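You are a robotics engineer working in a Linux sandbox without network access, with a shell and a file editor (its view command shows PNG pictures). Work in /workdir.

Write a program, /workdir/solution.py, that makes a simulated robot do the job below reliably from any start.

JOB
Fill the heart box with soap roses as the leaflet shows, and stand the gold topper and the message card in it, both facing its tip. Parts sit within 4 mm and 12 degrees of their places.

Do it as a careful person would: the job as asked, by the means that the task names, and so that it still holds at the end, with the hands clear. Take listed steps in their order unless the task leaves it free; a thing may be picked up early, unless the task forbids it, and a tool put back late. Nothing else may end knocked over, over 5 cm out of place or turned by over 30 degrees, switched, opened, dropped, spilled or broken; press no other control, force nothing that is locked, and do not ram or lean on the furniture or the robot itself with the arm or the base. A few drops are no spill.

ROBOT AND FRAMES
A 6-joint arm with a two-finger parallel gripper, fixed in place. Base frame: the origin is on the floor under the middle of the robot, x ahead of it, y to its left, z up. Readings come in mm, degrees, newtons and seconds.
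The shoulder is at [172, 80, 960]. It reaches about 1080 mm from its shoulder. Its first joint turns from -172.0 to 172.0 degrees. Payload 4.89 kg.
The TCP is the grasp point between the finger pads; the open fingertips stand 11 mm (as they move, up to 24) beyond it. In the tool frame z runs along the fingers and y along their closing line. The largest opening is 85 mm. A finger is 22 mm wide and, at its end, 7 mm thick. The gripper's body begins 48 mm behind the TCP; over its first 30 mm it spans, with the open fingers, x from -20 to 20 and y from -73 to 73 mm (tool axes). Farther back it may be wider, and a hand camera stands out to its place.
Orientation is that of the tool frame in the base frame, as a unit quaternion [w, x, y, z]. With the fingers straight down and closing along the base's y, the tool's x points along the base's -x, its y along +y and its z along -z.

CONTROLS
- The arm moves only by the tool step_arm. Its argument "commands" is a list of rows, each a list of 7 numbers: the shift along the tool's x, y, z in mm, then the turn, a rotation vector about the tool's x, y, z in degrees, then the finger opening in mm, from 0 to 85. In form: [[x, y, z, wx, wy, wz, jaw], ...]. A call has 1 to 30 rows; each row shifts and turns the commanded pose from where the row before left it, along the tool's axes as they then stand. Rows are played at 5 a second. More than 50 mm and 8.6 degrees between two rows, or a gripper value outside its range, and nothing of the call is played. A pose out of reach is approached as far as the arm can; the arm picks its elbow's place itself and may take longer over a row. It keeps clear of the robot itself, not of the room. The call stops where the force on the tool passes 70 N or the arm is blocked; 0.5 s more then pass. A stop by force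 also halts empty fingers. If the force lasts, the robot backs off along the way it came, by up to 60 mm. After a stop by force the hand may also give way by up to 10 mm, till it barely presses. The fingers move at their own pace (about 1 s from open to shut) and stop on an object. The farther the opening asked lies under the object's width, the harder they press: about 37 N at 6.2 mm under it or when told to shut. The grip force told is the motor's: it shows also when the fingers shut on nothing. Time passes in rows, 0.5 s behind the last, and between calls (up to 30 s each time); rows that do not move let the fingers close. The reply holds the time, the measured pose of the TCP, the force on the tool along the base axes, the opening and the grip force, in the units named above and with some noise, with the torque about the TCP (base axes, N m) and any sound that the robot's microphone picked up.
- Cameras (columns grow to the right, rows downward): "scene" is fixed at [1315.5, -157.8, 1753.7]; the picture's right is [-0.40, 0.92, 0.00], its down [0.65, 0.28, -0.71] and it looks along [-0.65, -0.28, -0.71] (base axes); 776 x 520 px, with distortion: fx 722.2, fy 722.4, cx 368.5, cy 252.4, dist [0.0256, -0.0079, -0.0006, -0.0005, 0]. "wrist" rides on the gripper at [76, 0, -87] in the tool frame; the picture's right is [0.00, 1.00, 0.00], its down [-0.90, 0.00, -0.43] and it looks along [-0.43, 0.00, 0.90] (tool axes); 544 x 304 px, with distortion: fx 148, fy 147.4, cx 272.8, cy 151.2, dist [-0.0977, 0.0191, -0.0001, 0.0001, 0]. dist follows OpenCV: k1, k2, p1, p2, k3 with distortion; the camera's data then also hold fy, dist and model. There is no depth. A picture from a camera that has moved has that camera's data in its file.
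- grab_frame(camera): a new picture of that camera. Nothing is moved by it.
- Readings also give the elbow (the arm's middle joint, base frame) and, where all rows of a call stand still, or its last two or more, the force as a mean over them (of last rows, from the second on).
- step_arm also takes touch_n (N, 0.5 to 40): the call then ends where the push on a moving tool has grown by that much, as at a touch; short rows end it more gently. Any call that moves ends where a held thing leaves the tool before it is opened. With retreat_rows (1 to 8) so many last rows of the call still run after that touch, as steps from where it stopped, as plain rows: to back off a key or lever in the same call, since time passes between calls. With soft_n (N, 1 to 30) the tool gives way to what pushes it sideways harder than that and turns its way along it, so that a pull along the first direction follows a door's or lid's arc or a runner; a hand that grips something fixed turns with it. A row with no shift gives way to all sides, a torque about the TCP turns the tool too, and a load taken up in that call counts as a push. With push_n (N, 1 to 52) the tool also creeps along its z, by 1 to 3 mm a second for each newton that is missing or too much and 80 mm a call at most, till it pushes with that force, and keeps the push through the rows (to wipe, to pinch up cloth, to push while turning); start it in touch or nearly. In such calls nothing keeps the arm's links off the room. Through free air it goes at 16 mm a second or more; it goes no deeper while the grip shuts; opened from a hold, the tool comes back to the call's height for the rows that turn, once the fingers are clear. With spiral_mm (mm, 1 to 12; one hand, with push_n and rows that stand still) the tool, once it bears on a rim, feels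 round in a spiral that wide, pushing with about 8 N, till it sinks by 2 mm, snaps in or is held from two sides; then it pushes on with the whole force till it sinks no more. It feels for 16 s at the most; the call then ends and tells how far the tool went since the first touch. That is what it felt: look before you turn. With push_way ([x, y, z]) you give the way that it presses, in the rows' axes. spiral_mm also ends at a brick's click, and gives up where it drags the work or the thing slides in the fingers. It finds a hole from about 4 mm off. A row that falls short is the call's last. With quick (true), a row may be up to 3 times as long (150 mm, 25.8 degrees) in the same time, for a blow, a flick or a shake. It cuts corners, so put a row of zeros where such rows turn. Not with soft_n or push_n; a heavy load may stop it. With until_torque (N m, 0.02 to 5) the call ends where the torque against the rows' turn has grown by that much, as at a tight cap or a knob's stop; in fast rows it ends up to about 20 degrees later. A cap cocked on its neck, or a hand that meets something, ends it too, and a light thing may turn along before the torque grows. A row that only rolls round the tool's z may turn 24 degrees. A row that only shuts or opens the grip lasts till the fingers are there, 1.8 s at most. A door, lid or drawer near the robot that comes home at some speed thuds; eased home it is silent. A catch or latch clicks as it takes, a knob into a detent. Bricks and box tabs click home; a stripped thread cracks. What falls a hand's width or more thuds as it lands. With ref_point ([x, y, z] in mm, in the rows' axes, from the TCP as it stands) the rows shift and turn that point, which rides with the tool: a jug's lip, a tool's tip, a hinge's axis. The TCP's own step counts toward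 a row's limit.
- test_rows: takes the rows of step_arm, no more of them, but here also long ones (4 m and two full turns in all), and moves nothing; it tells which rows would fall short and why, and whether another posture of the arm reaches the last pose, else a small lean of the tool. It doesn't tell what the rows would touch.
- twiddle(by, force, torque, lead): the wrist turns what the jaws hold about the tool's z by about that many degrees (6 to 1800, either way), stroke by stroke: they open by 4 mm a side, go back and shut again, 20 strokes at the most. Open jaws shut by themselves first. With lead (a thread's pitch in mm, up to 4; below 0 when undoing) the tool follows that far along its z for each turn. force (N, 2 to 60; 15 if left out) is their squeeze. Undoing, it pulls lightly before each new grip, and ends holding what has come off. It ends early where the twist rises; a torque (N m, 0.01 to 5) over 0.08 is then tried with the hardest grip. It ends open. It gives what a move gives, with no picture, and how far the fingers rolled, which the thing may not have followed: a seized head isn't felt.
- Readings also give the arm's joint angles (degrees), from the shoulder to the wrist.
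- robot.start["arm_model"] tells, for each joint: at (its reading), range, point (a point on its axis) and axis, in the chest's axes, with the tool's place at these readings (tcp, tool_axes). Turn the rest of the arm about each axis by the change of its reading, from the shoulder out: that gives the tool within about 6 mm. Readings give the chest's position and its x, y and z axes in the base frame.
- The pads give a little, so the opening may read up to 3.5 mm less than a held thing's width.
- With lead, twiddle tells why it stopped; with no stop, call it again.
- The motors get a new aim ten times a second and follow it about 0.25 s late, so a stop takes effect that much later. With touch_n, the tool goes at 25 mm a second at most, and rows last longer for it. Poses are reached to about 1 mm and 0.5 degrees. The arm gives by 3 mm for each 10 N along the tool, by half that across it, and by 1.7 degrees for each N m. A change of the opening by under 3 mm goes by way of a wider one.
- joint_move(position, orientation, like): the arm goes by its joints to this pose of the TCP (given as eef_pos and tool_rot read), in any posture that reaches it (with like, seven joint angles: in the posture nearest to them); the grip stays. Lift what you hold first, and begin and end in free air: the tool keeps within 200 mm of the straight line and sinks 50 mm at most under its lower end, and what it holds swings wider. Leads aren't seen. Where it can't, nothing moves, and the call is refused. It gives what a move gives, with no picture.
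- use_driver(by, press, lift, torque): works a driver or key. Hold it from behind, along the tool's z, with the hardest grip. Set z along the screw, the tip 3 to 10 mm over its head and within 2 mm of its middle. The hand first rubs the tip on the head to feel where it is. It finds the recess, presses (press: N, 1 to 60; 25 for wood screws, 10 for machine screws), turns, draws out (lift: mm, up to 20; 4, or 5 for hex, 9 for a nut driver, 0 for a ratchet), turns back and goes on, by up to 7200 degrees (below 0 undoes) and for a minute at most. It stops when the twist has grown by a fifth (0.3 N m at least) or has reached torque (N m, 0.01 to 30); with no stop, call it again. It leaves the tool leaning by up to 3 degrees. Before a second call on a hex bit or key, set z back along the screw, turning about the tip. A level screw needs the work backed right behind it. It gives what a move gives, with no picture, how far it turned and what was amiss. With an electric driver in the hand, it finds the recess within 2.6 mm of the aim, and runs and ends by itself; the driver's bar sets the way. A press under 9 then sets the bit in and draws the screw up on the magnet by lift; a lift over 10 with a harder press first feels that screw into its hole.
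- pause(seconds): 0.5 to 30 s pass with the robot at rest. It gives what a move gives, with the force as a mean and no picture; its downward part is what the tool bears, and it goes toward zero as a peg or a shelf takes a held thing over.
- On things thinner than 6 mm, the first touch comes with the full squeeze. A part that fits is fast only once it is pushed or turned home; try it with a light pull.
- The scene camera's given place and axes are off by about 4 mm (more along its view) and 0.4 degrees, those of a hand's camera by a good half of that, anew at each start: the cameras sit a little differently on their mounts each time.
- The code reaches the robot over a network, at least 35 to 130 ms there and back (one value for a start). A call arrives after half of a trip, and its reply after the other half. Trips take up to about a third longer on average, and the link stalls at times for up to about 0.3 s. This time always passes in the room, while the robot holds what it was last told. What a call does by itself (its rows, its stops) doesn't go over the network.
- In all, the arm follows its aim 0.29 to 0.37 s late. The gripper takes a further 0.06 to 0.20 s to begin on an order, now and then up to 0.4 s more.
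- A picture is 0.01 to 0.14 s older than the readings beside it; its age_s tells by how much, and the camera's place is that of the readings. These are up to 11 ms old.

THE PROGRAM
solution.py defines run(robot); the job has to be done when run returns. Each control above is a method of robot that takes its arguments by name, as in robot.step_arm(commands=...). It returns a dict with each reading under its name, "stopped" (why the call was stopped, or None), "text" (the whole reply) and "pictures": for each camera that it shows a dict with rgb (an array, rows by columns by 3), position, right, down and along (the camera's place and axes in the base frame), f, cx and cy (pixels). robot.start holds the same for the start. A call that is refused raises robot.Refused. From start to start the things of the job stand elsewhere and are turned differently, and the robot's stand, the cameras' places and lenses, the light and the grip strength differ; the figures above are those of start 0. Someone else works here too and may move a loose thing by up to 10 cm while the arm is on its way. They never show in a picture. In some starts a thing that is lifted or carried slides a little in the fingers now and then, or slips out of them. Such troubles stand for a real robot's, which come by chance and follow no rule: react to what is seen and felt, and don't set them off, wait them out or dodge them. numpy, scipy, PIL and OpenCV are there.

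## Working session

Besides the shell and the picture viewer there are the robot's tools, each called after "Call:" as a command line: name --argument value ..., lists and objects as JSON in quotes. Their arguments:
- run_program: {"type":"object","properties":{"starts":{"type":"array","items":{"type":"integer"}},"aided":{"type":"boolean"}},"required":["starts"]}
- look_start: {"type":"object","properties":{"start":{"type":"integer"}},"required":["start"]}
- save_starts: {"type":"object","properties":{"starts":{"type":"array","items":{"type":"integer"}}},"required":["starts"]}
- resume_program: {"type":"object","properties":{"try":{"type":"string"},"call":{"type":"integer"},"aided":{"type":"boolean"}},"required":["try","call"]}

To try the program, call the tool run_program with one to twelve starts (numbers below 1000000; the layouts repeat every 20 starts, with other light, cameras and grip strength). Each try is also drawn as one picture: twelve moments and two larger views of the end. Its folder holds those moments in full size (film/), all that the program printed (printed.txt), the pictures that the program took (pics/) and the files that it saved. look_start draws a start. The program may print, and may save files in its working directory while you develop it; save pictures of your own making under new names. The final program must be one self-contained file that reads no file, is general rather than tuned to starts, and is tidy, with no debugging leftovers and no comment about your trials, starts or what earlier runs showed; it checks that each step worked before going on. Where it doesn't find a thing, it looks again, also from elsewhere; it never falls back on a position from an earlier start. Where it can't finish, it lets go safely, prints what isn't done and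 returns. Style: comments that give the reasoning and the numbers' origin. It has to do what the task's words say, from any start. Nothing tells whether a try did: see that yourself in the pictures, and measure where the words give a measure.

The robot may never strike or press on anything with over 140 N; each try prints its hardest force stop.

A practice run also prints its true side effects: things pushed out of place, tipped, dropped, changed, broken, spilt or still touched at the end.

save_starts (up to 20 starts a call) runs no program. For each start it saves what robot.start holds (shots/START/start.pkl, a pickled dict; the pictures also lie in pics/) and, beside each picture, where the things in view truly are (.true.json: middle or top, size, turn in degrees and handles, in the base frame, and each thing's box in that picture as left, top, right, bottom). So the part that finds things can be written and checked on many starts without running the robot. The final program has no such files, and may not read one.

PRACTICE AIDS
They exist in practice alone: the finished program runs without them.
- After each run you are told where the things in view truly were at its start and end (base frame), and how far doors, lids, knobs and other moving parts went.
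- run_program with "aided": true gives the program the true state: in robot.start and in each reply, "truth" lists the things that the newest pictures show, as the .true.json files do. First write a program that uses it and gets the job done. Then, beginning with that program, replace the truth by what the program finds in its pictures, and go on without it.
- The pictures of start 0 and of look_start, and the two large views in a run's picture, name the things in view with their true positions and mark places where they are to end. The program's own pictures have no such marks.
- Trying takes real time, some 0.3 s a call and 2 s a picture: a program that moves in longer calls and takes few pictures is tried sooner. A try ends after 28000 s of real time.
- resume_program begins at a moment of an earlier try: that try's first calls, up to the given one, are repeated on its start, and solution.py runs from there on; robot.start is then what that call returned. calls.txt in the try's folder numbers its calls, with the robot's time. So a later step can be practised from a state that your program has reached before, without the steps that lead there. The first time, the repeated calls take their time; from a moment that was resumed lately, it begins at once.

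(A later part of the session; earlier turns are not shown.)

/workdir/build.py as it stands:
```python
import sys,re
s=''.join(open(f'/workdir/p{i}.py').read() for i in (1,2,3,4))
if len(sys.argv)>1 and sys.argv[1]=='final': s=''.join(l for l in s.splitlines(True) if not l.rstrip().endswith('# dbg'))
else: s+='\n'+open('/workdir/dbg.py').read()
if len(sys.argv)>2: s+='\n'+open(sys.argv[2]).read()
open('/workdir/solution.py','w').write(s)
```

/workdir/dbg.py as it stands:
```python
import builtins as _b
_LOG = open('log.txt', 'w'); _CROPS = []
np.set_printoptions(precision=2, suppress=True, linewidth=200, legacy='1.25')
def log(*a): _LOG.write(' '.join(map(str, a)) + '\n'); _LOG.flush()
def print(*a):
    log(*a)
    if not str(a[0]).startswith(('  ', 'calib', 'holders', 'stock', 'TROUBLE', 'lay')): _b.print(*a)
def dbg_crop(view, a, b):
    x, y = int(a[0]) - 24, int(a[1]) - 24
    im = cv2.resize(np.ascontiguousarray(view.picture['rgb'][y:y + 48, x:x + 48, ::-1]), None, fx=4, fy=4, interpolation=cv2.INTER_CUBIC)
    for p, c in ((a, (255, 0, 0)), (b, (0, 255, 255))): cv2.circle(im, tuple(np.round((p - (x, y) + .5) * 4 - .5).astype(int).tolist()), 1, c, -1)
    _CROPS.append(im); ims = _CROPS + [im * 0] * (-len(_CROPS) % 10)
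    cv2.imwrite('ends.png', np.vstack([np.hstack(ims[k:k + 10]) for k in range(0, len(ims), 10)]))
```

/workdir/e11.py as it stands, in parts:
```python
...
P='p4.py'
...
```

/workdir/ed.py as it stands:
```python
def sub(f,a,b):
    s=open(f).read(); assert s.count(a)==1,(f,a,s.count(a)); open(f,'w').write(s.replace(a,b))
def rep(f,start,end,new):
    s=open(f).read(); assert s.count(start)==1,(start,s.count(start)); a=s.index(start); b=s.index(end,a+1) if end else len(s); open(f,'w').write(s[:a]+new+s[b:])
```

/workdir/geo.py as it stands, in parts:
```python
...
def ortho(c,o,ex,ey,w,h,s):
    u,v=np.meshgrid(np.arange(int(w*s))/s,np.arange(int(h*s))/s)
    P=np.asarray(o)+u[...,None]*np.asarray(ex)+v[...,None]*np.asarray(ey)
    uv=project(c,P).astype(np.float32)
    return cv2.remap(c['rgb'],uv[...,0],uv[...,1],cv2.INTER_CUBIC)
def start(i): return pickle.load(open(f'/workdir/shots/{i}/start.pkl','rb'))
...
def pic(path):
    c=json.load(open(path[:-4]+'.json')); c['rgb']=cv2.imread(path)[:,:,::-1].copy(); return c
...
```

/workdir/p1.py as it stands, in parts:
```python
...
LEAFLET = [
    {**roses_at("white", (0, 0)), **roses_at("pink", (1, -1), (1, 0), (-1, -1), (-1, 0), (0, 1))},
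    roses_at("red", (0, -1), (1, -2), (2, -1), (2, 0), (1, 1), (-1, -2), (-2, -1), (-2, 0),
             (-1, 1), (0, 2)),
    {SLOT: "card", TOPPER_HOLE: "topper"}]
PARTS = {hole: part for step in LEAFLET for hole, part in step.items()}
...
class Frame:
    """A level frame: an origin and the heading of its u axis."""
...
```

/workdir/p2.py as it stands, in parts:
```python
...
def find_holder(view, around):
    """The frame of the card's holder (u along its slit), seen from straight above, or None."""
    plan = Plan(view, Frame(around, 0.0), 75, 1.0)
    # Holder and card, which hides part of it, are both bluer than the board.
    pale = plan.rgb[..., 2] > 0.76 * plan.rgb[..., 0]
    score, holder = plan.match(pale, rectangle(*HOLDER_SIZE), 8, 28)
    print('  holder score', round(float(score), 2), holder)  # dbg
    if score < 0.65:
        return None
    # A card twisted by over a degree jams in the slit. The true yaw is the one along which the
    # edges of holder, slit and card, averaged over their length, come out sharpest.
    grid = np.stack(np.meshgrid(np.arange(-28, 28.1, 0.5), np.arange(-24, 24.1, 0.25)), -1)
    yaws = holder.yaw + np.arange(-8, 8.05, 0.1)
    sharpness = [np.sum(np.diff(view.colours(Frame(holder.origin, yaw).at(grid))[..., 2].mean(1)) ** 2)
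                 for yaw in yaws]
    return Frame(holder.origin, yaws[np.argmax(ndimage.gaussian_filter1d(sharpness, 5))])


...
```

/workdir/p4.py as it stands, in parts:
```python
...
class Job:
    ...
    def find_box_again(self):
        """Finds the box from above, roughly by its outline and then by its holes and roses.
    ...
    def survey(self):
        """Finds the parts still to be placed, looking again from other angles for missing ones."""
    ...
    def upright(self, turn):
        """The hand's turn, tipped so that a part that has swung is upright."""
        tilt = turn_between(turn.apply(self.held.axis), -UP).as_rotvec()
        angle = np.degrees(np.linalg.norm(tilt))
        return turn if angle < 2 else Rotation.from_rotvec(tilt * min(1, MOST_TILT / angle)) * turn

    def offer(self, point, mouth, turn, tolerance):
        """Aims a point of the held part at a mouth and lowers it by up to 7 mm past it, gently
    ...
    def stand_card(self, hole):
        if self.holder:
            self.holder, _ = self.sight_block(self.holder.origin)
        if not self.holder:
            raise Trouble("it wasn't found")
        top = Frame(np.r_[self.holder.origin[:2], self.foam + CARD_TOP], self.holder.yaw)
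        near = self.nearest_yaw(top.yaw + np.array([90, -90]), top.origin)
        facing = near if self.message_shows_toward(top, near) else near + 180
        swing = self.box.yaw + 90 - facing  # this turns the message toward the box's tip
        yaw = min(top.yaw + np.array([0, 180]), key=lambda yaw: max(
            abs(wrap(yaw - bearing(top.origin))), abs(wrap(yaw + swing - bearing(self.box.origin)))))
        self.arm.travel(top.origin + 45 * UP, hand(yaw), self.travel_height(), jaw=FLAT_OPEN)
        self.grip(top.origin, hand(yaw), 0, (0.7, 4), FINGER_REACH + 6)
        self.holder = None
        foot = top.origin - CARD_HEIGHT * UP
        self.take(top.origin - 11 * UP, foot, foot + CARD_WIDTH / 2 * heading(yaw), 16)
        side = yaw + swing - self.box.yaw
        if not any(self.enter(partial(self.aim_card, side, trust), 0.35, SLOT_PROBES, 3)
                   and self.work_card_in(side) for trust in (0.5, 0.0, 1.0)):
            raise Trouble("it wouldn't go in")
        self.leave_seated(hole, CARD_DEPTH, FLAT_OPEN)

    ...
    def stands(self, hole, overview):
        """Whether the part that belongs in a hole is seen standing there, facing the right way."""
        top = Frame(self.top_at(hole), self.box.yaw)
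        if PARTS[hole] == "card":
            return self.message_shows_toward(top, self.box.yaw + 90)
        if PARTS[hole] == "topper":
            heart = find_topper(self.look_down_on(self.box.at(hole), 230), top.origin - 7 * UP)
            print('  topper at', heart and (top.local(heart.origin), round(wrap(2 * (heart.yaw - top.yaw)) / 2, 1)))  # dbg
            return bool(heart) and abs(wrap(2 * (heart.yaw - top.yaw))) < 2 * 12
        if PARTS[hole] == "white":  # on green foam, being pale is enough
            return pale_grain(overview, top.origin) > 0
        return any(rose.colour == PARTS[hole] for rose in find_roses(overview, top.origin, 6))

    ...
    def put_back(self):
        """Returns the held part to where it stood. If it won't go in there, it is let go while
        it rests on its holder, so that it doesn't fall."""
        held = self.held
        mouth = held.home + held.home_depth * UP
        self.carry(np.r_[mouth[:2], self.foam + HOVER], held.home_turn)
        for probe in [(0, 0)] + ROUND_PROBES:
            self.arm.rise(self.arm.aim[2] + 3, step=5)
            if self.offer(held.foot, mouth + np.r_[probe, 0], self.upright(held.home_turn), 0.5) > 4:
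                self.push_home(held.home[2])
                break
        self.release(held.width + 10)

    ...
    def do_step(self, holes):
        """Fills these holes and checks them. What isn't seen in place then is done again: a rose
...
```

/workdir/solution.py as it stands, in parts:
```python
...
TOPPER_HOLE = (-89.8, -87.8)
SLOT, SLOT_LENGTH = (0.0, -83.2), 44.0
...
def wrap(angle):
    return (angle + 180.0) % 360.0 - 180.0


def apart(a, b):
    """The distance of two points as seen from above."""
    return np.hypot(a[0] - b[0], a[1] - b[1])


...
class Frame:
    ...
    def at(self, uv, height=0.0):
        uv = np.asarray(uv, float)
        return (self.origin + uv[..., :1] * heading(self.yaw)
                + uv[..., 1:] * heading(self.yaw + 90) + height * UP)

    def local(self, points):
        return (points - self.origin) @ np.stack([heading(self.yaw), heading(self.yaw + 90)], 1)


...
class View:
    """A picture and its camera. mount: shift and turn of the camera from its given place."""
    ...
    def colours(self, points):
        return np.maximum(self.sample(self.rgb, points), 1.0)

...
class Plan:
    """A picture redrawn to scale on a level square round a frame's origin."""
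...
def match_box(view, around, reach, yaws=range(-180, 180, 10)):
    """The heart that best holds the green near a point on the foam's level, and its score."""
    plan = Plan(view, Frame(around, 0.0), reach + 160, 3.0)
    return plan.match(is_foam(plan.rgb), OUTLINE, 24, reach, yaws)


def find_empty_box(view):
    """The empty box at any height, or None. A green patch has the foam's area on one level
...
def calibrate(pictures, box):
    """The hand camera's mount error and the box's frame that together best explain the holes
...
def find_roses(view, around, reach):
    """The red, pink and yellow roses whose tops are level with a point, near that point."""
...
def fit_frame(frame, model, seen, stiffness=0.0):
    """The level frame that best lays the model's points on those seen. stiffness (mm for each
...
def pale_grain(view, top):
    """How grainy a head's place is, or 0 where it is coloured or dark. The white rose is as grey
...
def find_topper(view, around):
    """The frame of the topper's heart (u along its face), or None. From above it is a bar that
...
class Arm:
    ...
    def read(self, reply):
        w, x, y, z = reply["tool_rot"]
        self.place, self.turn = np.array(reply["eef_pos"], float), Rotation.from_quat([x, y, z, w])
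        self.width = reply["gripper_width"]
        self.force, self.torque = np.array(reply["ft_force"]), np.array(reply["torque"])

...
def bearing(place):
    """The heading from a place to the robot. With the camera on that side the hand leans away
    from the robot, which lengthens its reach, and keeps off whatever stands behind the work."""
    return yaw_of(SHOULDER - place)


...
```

```bash
cd /workdir && grep -n "620\.[0-9] s" runs/023_start44/calls.txt; cp probe.py probe_drop.py; cat > probe.py <<'E'
def run(robot):
    job=Job(robot); job.arm.jaw=43.9
    job.mount=np.array([1.69,1.14,4.23,-0.07,-0.06,-0.09]); job.balance=np.array([1.06,1.06,1.02])
    job.box=Frame(np.array([507.4,-481.7,793.8]),0.3)
    job.filled=set(list(PARTS)[:16])
    job.find_box_again(); job.survey()
    job.do_step(list(LEAFLET[-1]))
    print(len(job.filled))
E
python3 build.py dev probe.py
```

```text
429:429 620.6 s step_arm
430:430 620.6 s grab_frame
```

Call:
resume_program --try "023_start44" --call 429

```text
start 44: the program ran to its end; ended at 757 s after 99 calls; force stops 0; side effects: none; picture: runs/024_start44/film.png
truly, at the start (base frame, mm): red soap rose middle [700.0, -580.0, 776.0], turned 180.0 degrees; red soap rose middle [816.0, -580.0, 776.0], turned 180.0 degrees; red soap rose middle [758.0, -522.0, 776.0], turned 180.0 degrees; pink soap rose middle [758.0, -580.0, 776.0], turned 180.0 degrees; red soap rose middle [700.0, -464.0, 776.0], turned 180.0 degrees; pink soap rose middle [816.0, -522.0, 776.0], turned 180.0 degrees; red soap rose middle [816.0, -464.0, 776.0], turned 180.0 degrees; red soap rose middle [262.0, -580.0, 776.0], turned 180.0 degrees; pink soap rose middle [320.0, -580.0, 776.0], turned 180.0 degrees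; white soap rose middle [700.0, -522.0, 776.0], turned 180.0 degrees; pink soap rose middle [262.0, -522.0, 776.0], turned 180.0 degrees; red soap rose middle [204.0, -580.0, 776.0], turned 180.0 degrees; red soap rose middle [204.0, -522.0, 776.0], turned 180.0 degrees; pink soap rose middle [262.0, -464.0, 776.0], turned 180.0 degrees; red soap rose middle [320.0, -464.0, 776.0], turned 180.0 degrees; red soap rose middle [204.0, -464.0, 776.0], turned 180.0 degrees
truly, at the end (base frame, mm): red soap rose middle [602.0, -526.0, 796.0], turned -180.0 degrees; red soap rose middle [507.0, -386.0, 796.0], turned -180.0 degrees; red soap rose middle [601.0, -479.0, 796.0], turned -180.0 degrees; pink soap rose middle [461.0, -479.0, 796.0], turned -180.0 degrees; red soap rose middle [555.0, -574.0, 796.0], turned 121.0 degrees; pink soap rose middle [508.0, -433.0, 796.0], turned 135.0 degrees; red soap rose middle [414.0, -479.0, 796.0], turned -180.0 degrees; red soap rose middle [554.0, -433.0, 796.0], turned 165.0 degrees; pink soap rose middle [555.0, -526.0, 796.0], turned -180.0 degrees; white soap rose middle [508.0, -480.0, 796.0], turned -177.0 degrees; pink soap rose middle [461.0, -527.0, 796.0], turned 135.0 degrees; red soap rose middle [460.0, -432.0, 796.0], turned -180.0 degrees; red soap rose middle [414.0, -527.0, 796.0], turned -180.0 degrees; pink soap rose middle [554.0, -479.0, 796.0], turned 121.0 degrees; red soap rose middle [508.0, -527.0, 796.0], turned -120.0 degrees; red soap rose middle [461.0, -573.0, 796.0], turned 180.0 degrees
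felt 3.2
18
```

```bash
cd /workdir && python3 - <<'E'
from geo import *
import cv2, numpy as np
ims=[]
for i in range(20):
    c=start(i)['pictures']['scene']
    # leaflet stands behind the box, leaning back
    ey=np.array([0,0.5,-0.866]); 
    im=ortho(c,(790,-860,1080),(-1,0,0),ey,560,400,0.55)
    im=np.clip(im*(170/np.percentile(im,85)),0,255).astype(np.uint8)
    ims.append(im[:,:,::-1])
cv2.imwrite('v/leaf20.png',np.vstack([np.hstack(ims[k:k+5]) for k in range(0,20,5)]))
E
```

```text
(no output)
```

View /workdir/v/leaf20.png

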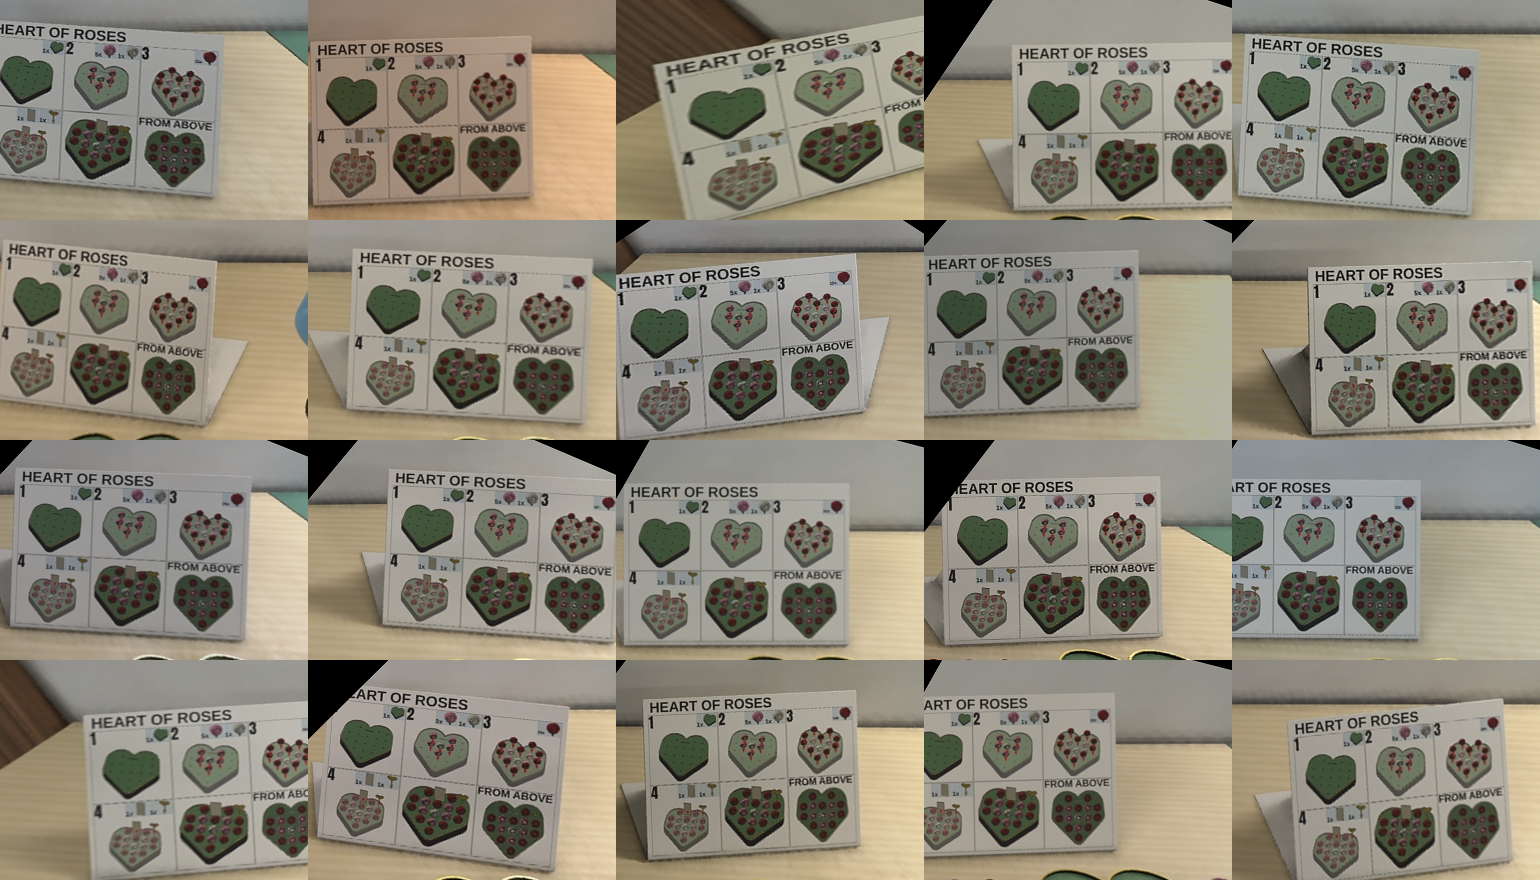

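```bash
cd /workdir && python3 - <<'E'
from ed import *
sub('p2.py','''    sharpness = [np.sum(np.diff(view.colours(Frame(holder.origin, yaw).at(grid))[..., 2].mean(1)) ** 2)
                 for yaw in yaws]
''','''    profiles = [view.colours(Frame(holder.origin, yaw).at(grid))[..., 2].mean(1) for yaw in yaws]
    sharpness = np.sum(np.diff(profiles) ** 2, 1)
''')
sub('p4.py','''        yaw = min(top.yaw + np.array([0, 180]), key=lambda yaw: max(
            abs(wrap(yaw - bearing(top.origin))), abs(wrap(yaw + swing - bearing(self.box.origin)))))
''','''

        def strain(yaw):  # how far the camera is turned from the robot, here or at the box
            return max(abs(wrap(yaw - bearing(top.origin))),
                       abs(wrap(yaw + swing - bearing(self.box.origin))))

        yaw = min(top.yaw, top.yaw + 180, key=strain)
'''[1:])
sub('p4.py','''            if self.offer(held.foot, mouth + np.r_[probe, 0], self.upright(held.home_turn), 0.5) > 4:
''','''            sunk = self.offer(held.foot, mouth + np.r_[probe, 0], self.upright(held.home_turn), 0.5)
            if sunk > 4:
''')
E
python3 build.py final && awk 'length>100{print FILENAME": "FNR": "length}' solution.py; python3 - <<'E'
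import ast,re
s=open('/workdir/solution.py').read(); t=ast.parse(s)
names={}
for n in ast.walk(t):
    if isinstance(n,(ast.FunctionDef,ast.ClassDef)): names[n.name]=1
    if isinstance(n,ast.Assign):
        for x in ast.walk(n.targets[0]):
            if isinstance(x,ast.Name): names[x.id]=1
    if isinstance(n,(ast.Import,ast.ImportFrom)):
        for a in n.names: names[a.asname or a.name]=1
print([n for n in names if len(re.findall(r'\b'+n+r'\b',s))<2])
# unused locals
for f in ast.walk(t):
    if isinstance(f,ast.FunctionDef):
        st={x.id for x in ast.walk(f) if isinstance(x,ast.Name) and isinstance(x.ctx,ast.Store)}|{a.arg for a in f.args.args}
        ld={x.id for x in ast.walk(f) if isinstance(x,ast.Name) and isinstance(x.ctx,ast.Load)}
        u=st-ld-{'_','self'}
        if u: print(f.name,u)
print(re.findall(r'.*(?:log\(|dbg|print\().*',s))
E
ls runs/023_start40/pics | tail -12; ls runs/023_start40/film
```

```text
['run']
['    shade = np.log(plan.rgb.mean(-1))', '                print(f"{describe(hole)}: {why}")', '        print(f"Stopped: {why}")', '            print(f"Not done: {describe(hole)}")', '        print("The box is filled as the leaflet shows.")']
486_wrist.json
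486_wrist.png
497_wrist.json
497_wrist.png
527_wrist.json
527_wrist.png
531_wrist.json
531_wrist.png
534_wrist.json
534_wrist.png
537_wrist.json
537_wrist.png
00_0s.png
01_38s.png
02_60s.png
03_92s.png
04_134s.png
05_168s.png
06_234s.png
07_292s.png
08_403s.png
09_553s.png
10_615s.png
11_697s.png
```

```bash
cd /workdir && cp solution.py final_ref.py && cat > verify.py <<'E'
import sys,glob,cv2,numpy as np
from geo import pic
import final_ref as S
def one(d):
    F=sorted(glob.glob(d+'/pics/*wrist.png')); P=[pic(f) for f in F[:8]]
    k=2 if abs(P[2]['position'][2]-P[1]['position'][2])<70 and P[2]['position'][2]>1100 else 1
    box=S.find_empty_box(S.View(P[k])); m,box,mis=S.calibrate(P[k:k+5],box)
    bal=S.FOAM_RGB/np.median(S.Plan(S.View(P[k],m),box,60,2).rgb.reshape(-1,3),0)
    V=[S.View(pic(f),m,bal) for f in F[-10:]]; z=box.origin[2]
    over=[v for v in V if v.eye[2]>z+320][-1]
    _,b=S.match_box(over,box.origin,60)
    roses=S.find_roses(over,b.origin+27*S.UP,140)
    marks={h:r.top for h in S.HOLES for r in roses if r.colour==S.PARTS[h] and S.apart(r.top,b.at(h))<15}
    b=S.fit_frame(b,list(marks),list(marks.values()))
    worst=max(S.apart(b.at(h),p) for h,p in marks.items())
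    front=min(V[::-1],key=lambda v:round(np.linalg.norm(v.eye-b.at((0,-83+150),206))/15))
    top=min(V[::-1],key=lambda v:round(np.linalg.norm(v.eye-b.at(S.TOPPER_HOLE,230))/15))
    s=2.0
    def face(v0,u0,u1):
        u,h=np.meshgrid(np.arange(u1,u0,-1/s),np.arange(110,20,-1/s))
        im=front.colours(b.at(np.stack([u,0*u+v0],-1))+h[...,None]*S.UP)
        return np.clip(im*1.3,0,255).astype(np.uint8).copy(), lambda uu,hh:(int((u1-uu)*s),int((110-hh)*s))
    a,px=face(S.SLOT[1],-35,35)
    for sg in(-1,1):
        cv2.line(a,px(sg*21,94),px(sg*15,94),(0,255,255),1); cv2.line(a,px(sg*21,94),px(sg*21,88),(0,255,255),1); cv2.line(a,px(sg*21,45),px(sg*21,39),(0,255,255),1)
    c,px=face(S.TOPPER_HOLE[1],S.TOPPER_HOLE[0]-30,S.TOPPER_HOLE[0]+30); u=S.TOPPER_HOLE[0]
    for sg in(-1,1): cv2.line(c,px(u+sg*21,77),px(u+sg*15,77),(0,255,255),1); cv2.line(c,px(u+sg*21,77),px(u+sg*21,71),(0,255,255),1)
    p=S.Plan(over,S.Frame(b.origin+20*S.UP,b.yaw),135,1.5); o=np.clip(p.rgb*1.6,0,255).astype(np.uint8)[:180,::-1].copy()
    h=S.find_topper(top,b.at(S.TOPPER_HOLE,70))
    print(d[5:],'roses',len(marks),'+white',bool(S.pale_grain(over,b.at((0,0),27))),'worst %.1f'%worst,'box',b.origin[:2].round(),round(b.yaw,1),'topper',h and ((b.local(h.origin)-S.TOPPER_HOLE).round(1).tolist(),float(round(S.wrap(2*(h.yaw-b.yaw))/2))))
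    im=np.hstack([o,a,c]); cv2.putText(im,d.split('start')[-1],(2,14),0,.5,(255,255,0),1)
    return im[:,:,::-1]
D=[d for a in sys.argv[1:] for d in sorted(glob.glob(f'runs/{a}_start*'),key=lambda d:int(d.split('start')[-1]))]
I=[one(d) for d in D]; I+=[I[0]*0]*(-len(I)%3)
cv2.imwrite('v/verify.png',np.vstack([np.hstack(I[k:k+3]) for k in range(0,len(I),3)]))
E
python3 verify.py 023
```

```text
023_start40 roses 15 +white True worst 1.4 box [ 507. -485.] 0.6 topper ([-2.0, 0.5], 0.0)
023_start41 roses 15 +white True worst 1.7 box [ 506. -484.] 0.4 topper ([-1.5, 0.5], 0.0)
023_start42 roses 15 +white True worst 1.5 box [ 508. -477.] -1.0 topper ([-3.0, 0.4], 0.0)
023_start43 roses 15 +white True worst 1.4 box [ 502. -478.] -0.3 topper ([0.0, -1.0], -1.0)
023_start44 roses 15 +white True worst 1.4 box [ 506. -480.] -0.4 topper ([-3.9, -10.5], -48.0)
023_start45 roses 15 +white True worst 1.4 box [ 499. -481.] 0.7 topper ([-3.0, 0.0], -1.0)
023_start46 roses 15 +white True worst 1.6 box [ 506. -483.] 1.7 topper ([-2.5, 1.1], -1.0)
023_start53 roses 15 +white True worst 1.8 box [ 504. -482.] 0.4 topper ([-2.5, -0.5], 0.0)
```

View /workdir/v/verify.png

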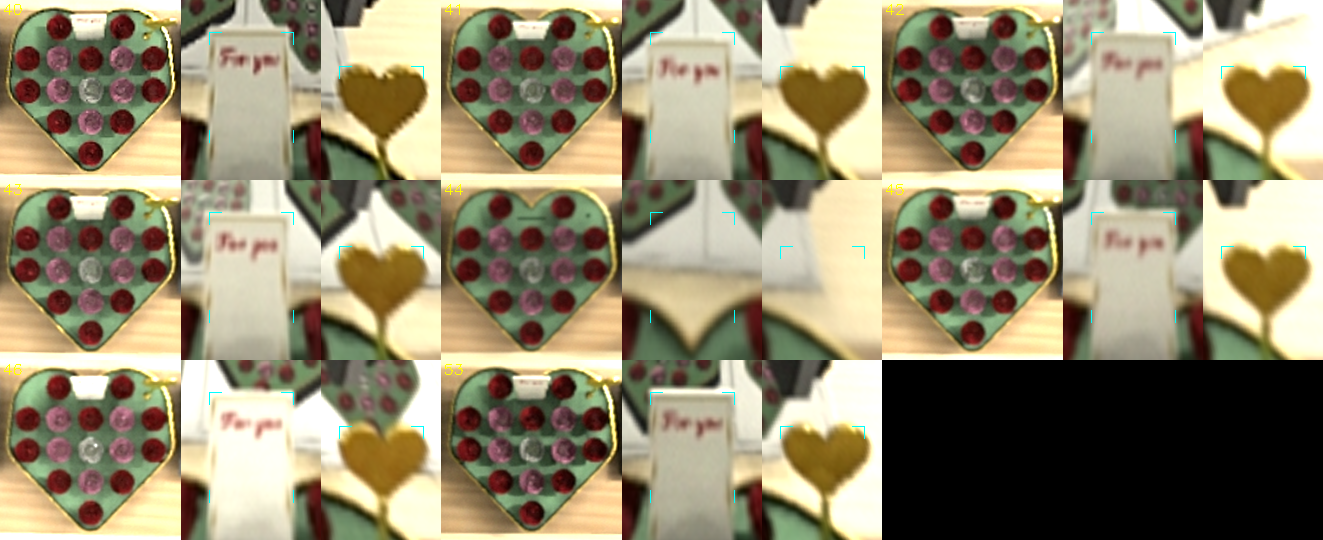

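```bash
cd /workdir && sed -i "s#F=sorted(glob.glob(d+'/pics/\*wrist.png'))#F=sorted(glob.glob(d+'/pics/*wrist.png'),key=lambda f:int(f.split('/')[-1].split('_')[0]))#" verify.py && ls runs/023_start44/pics | sort -n | tail -4; wc -l runs/023_start44/calls.txt; python3 verify.py 023 | grep 44; python3 -c "
import cv2; im=cv2.imread('/workdir/v/verify.png'); a=cv2.resize(im[180:360,441:882],None,fx=1.5,fy=1.5); cv2.imwrite('/workdir/v/v44.png',a)"
```

```text
1018_wrist.json
1018_wrist.png
1021_wrist.json
1021_wrist.png
959 runs/023_start44/calls.txt
023_start44 roses 15 +white True worst 1.6 box [ 507. -480.] -0.3 topper ([-1.5, 1.0], -1.0)
```

View /workdir/v/v44.png

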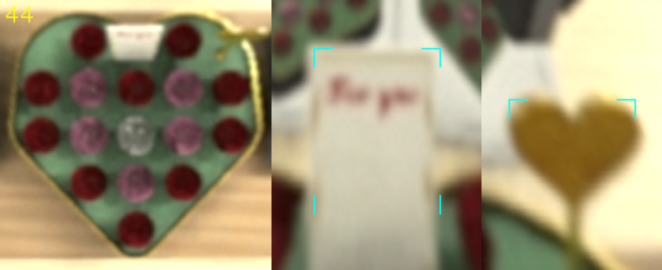

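```bash
cd /workdir && python3 - <<'E'
from ed import *
sub('p4.py','''            return bool(heart) and abs(wrap(2 * (heart.yaw - top.yaw))) < 2 * 12
''','''            # The rim is golden too, but passes 15 mm off. Doubling makes both faces alike.
            return (bool(heart) and apart(heart.origin, top.origin) < 8
                    and abs(wrap(2 * (heart.yaw - top.yaw))) < 2 * 12)
''')
E
python3 - <<'E'
import cv2,numpy as np,final_ref as S
print(cv2.pointPolygonTest(S.OUTLINE,S.TOPPER_HOLE,True))
E
python3 build.py && python3 -c "import solution"
```

```text
23.872413913759235
```

```bash
cd /workdir && sed -i 's/The rim is golden too, but passes 15 mm off\./The rim is golden too, but is seen over 10 mm off./' p4.py && python3 - <<'E'
from ed import *
sub('p4.py','''            # The rim is golden too, but is seen over 10 mm off. Doubling makes both faces alike.
''','''            # The box's rim is golden too, hence the place. The heart's two faces are alike.
''')
E
python3 build.py && python3 -c "import solution"
```

```text
(no output)
```

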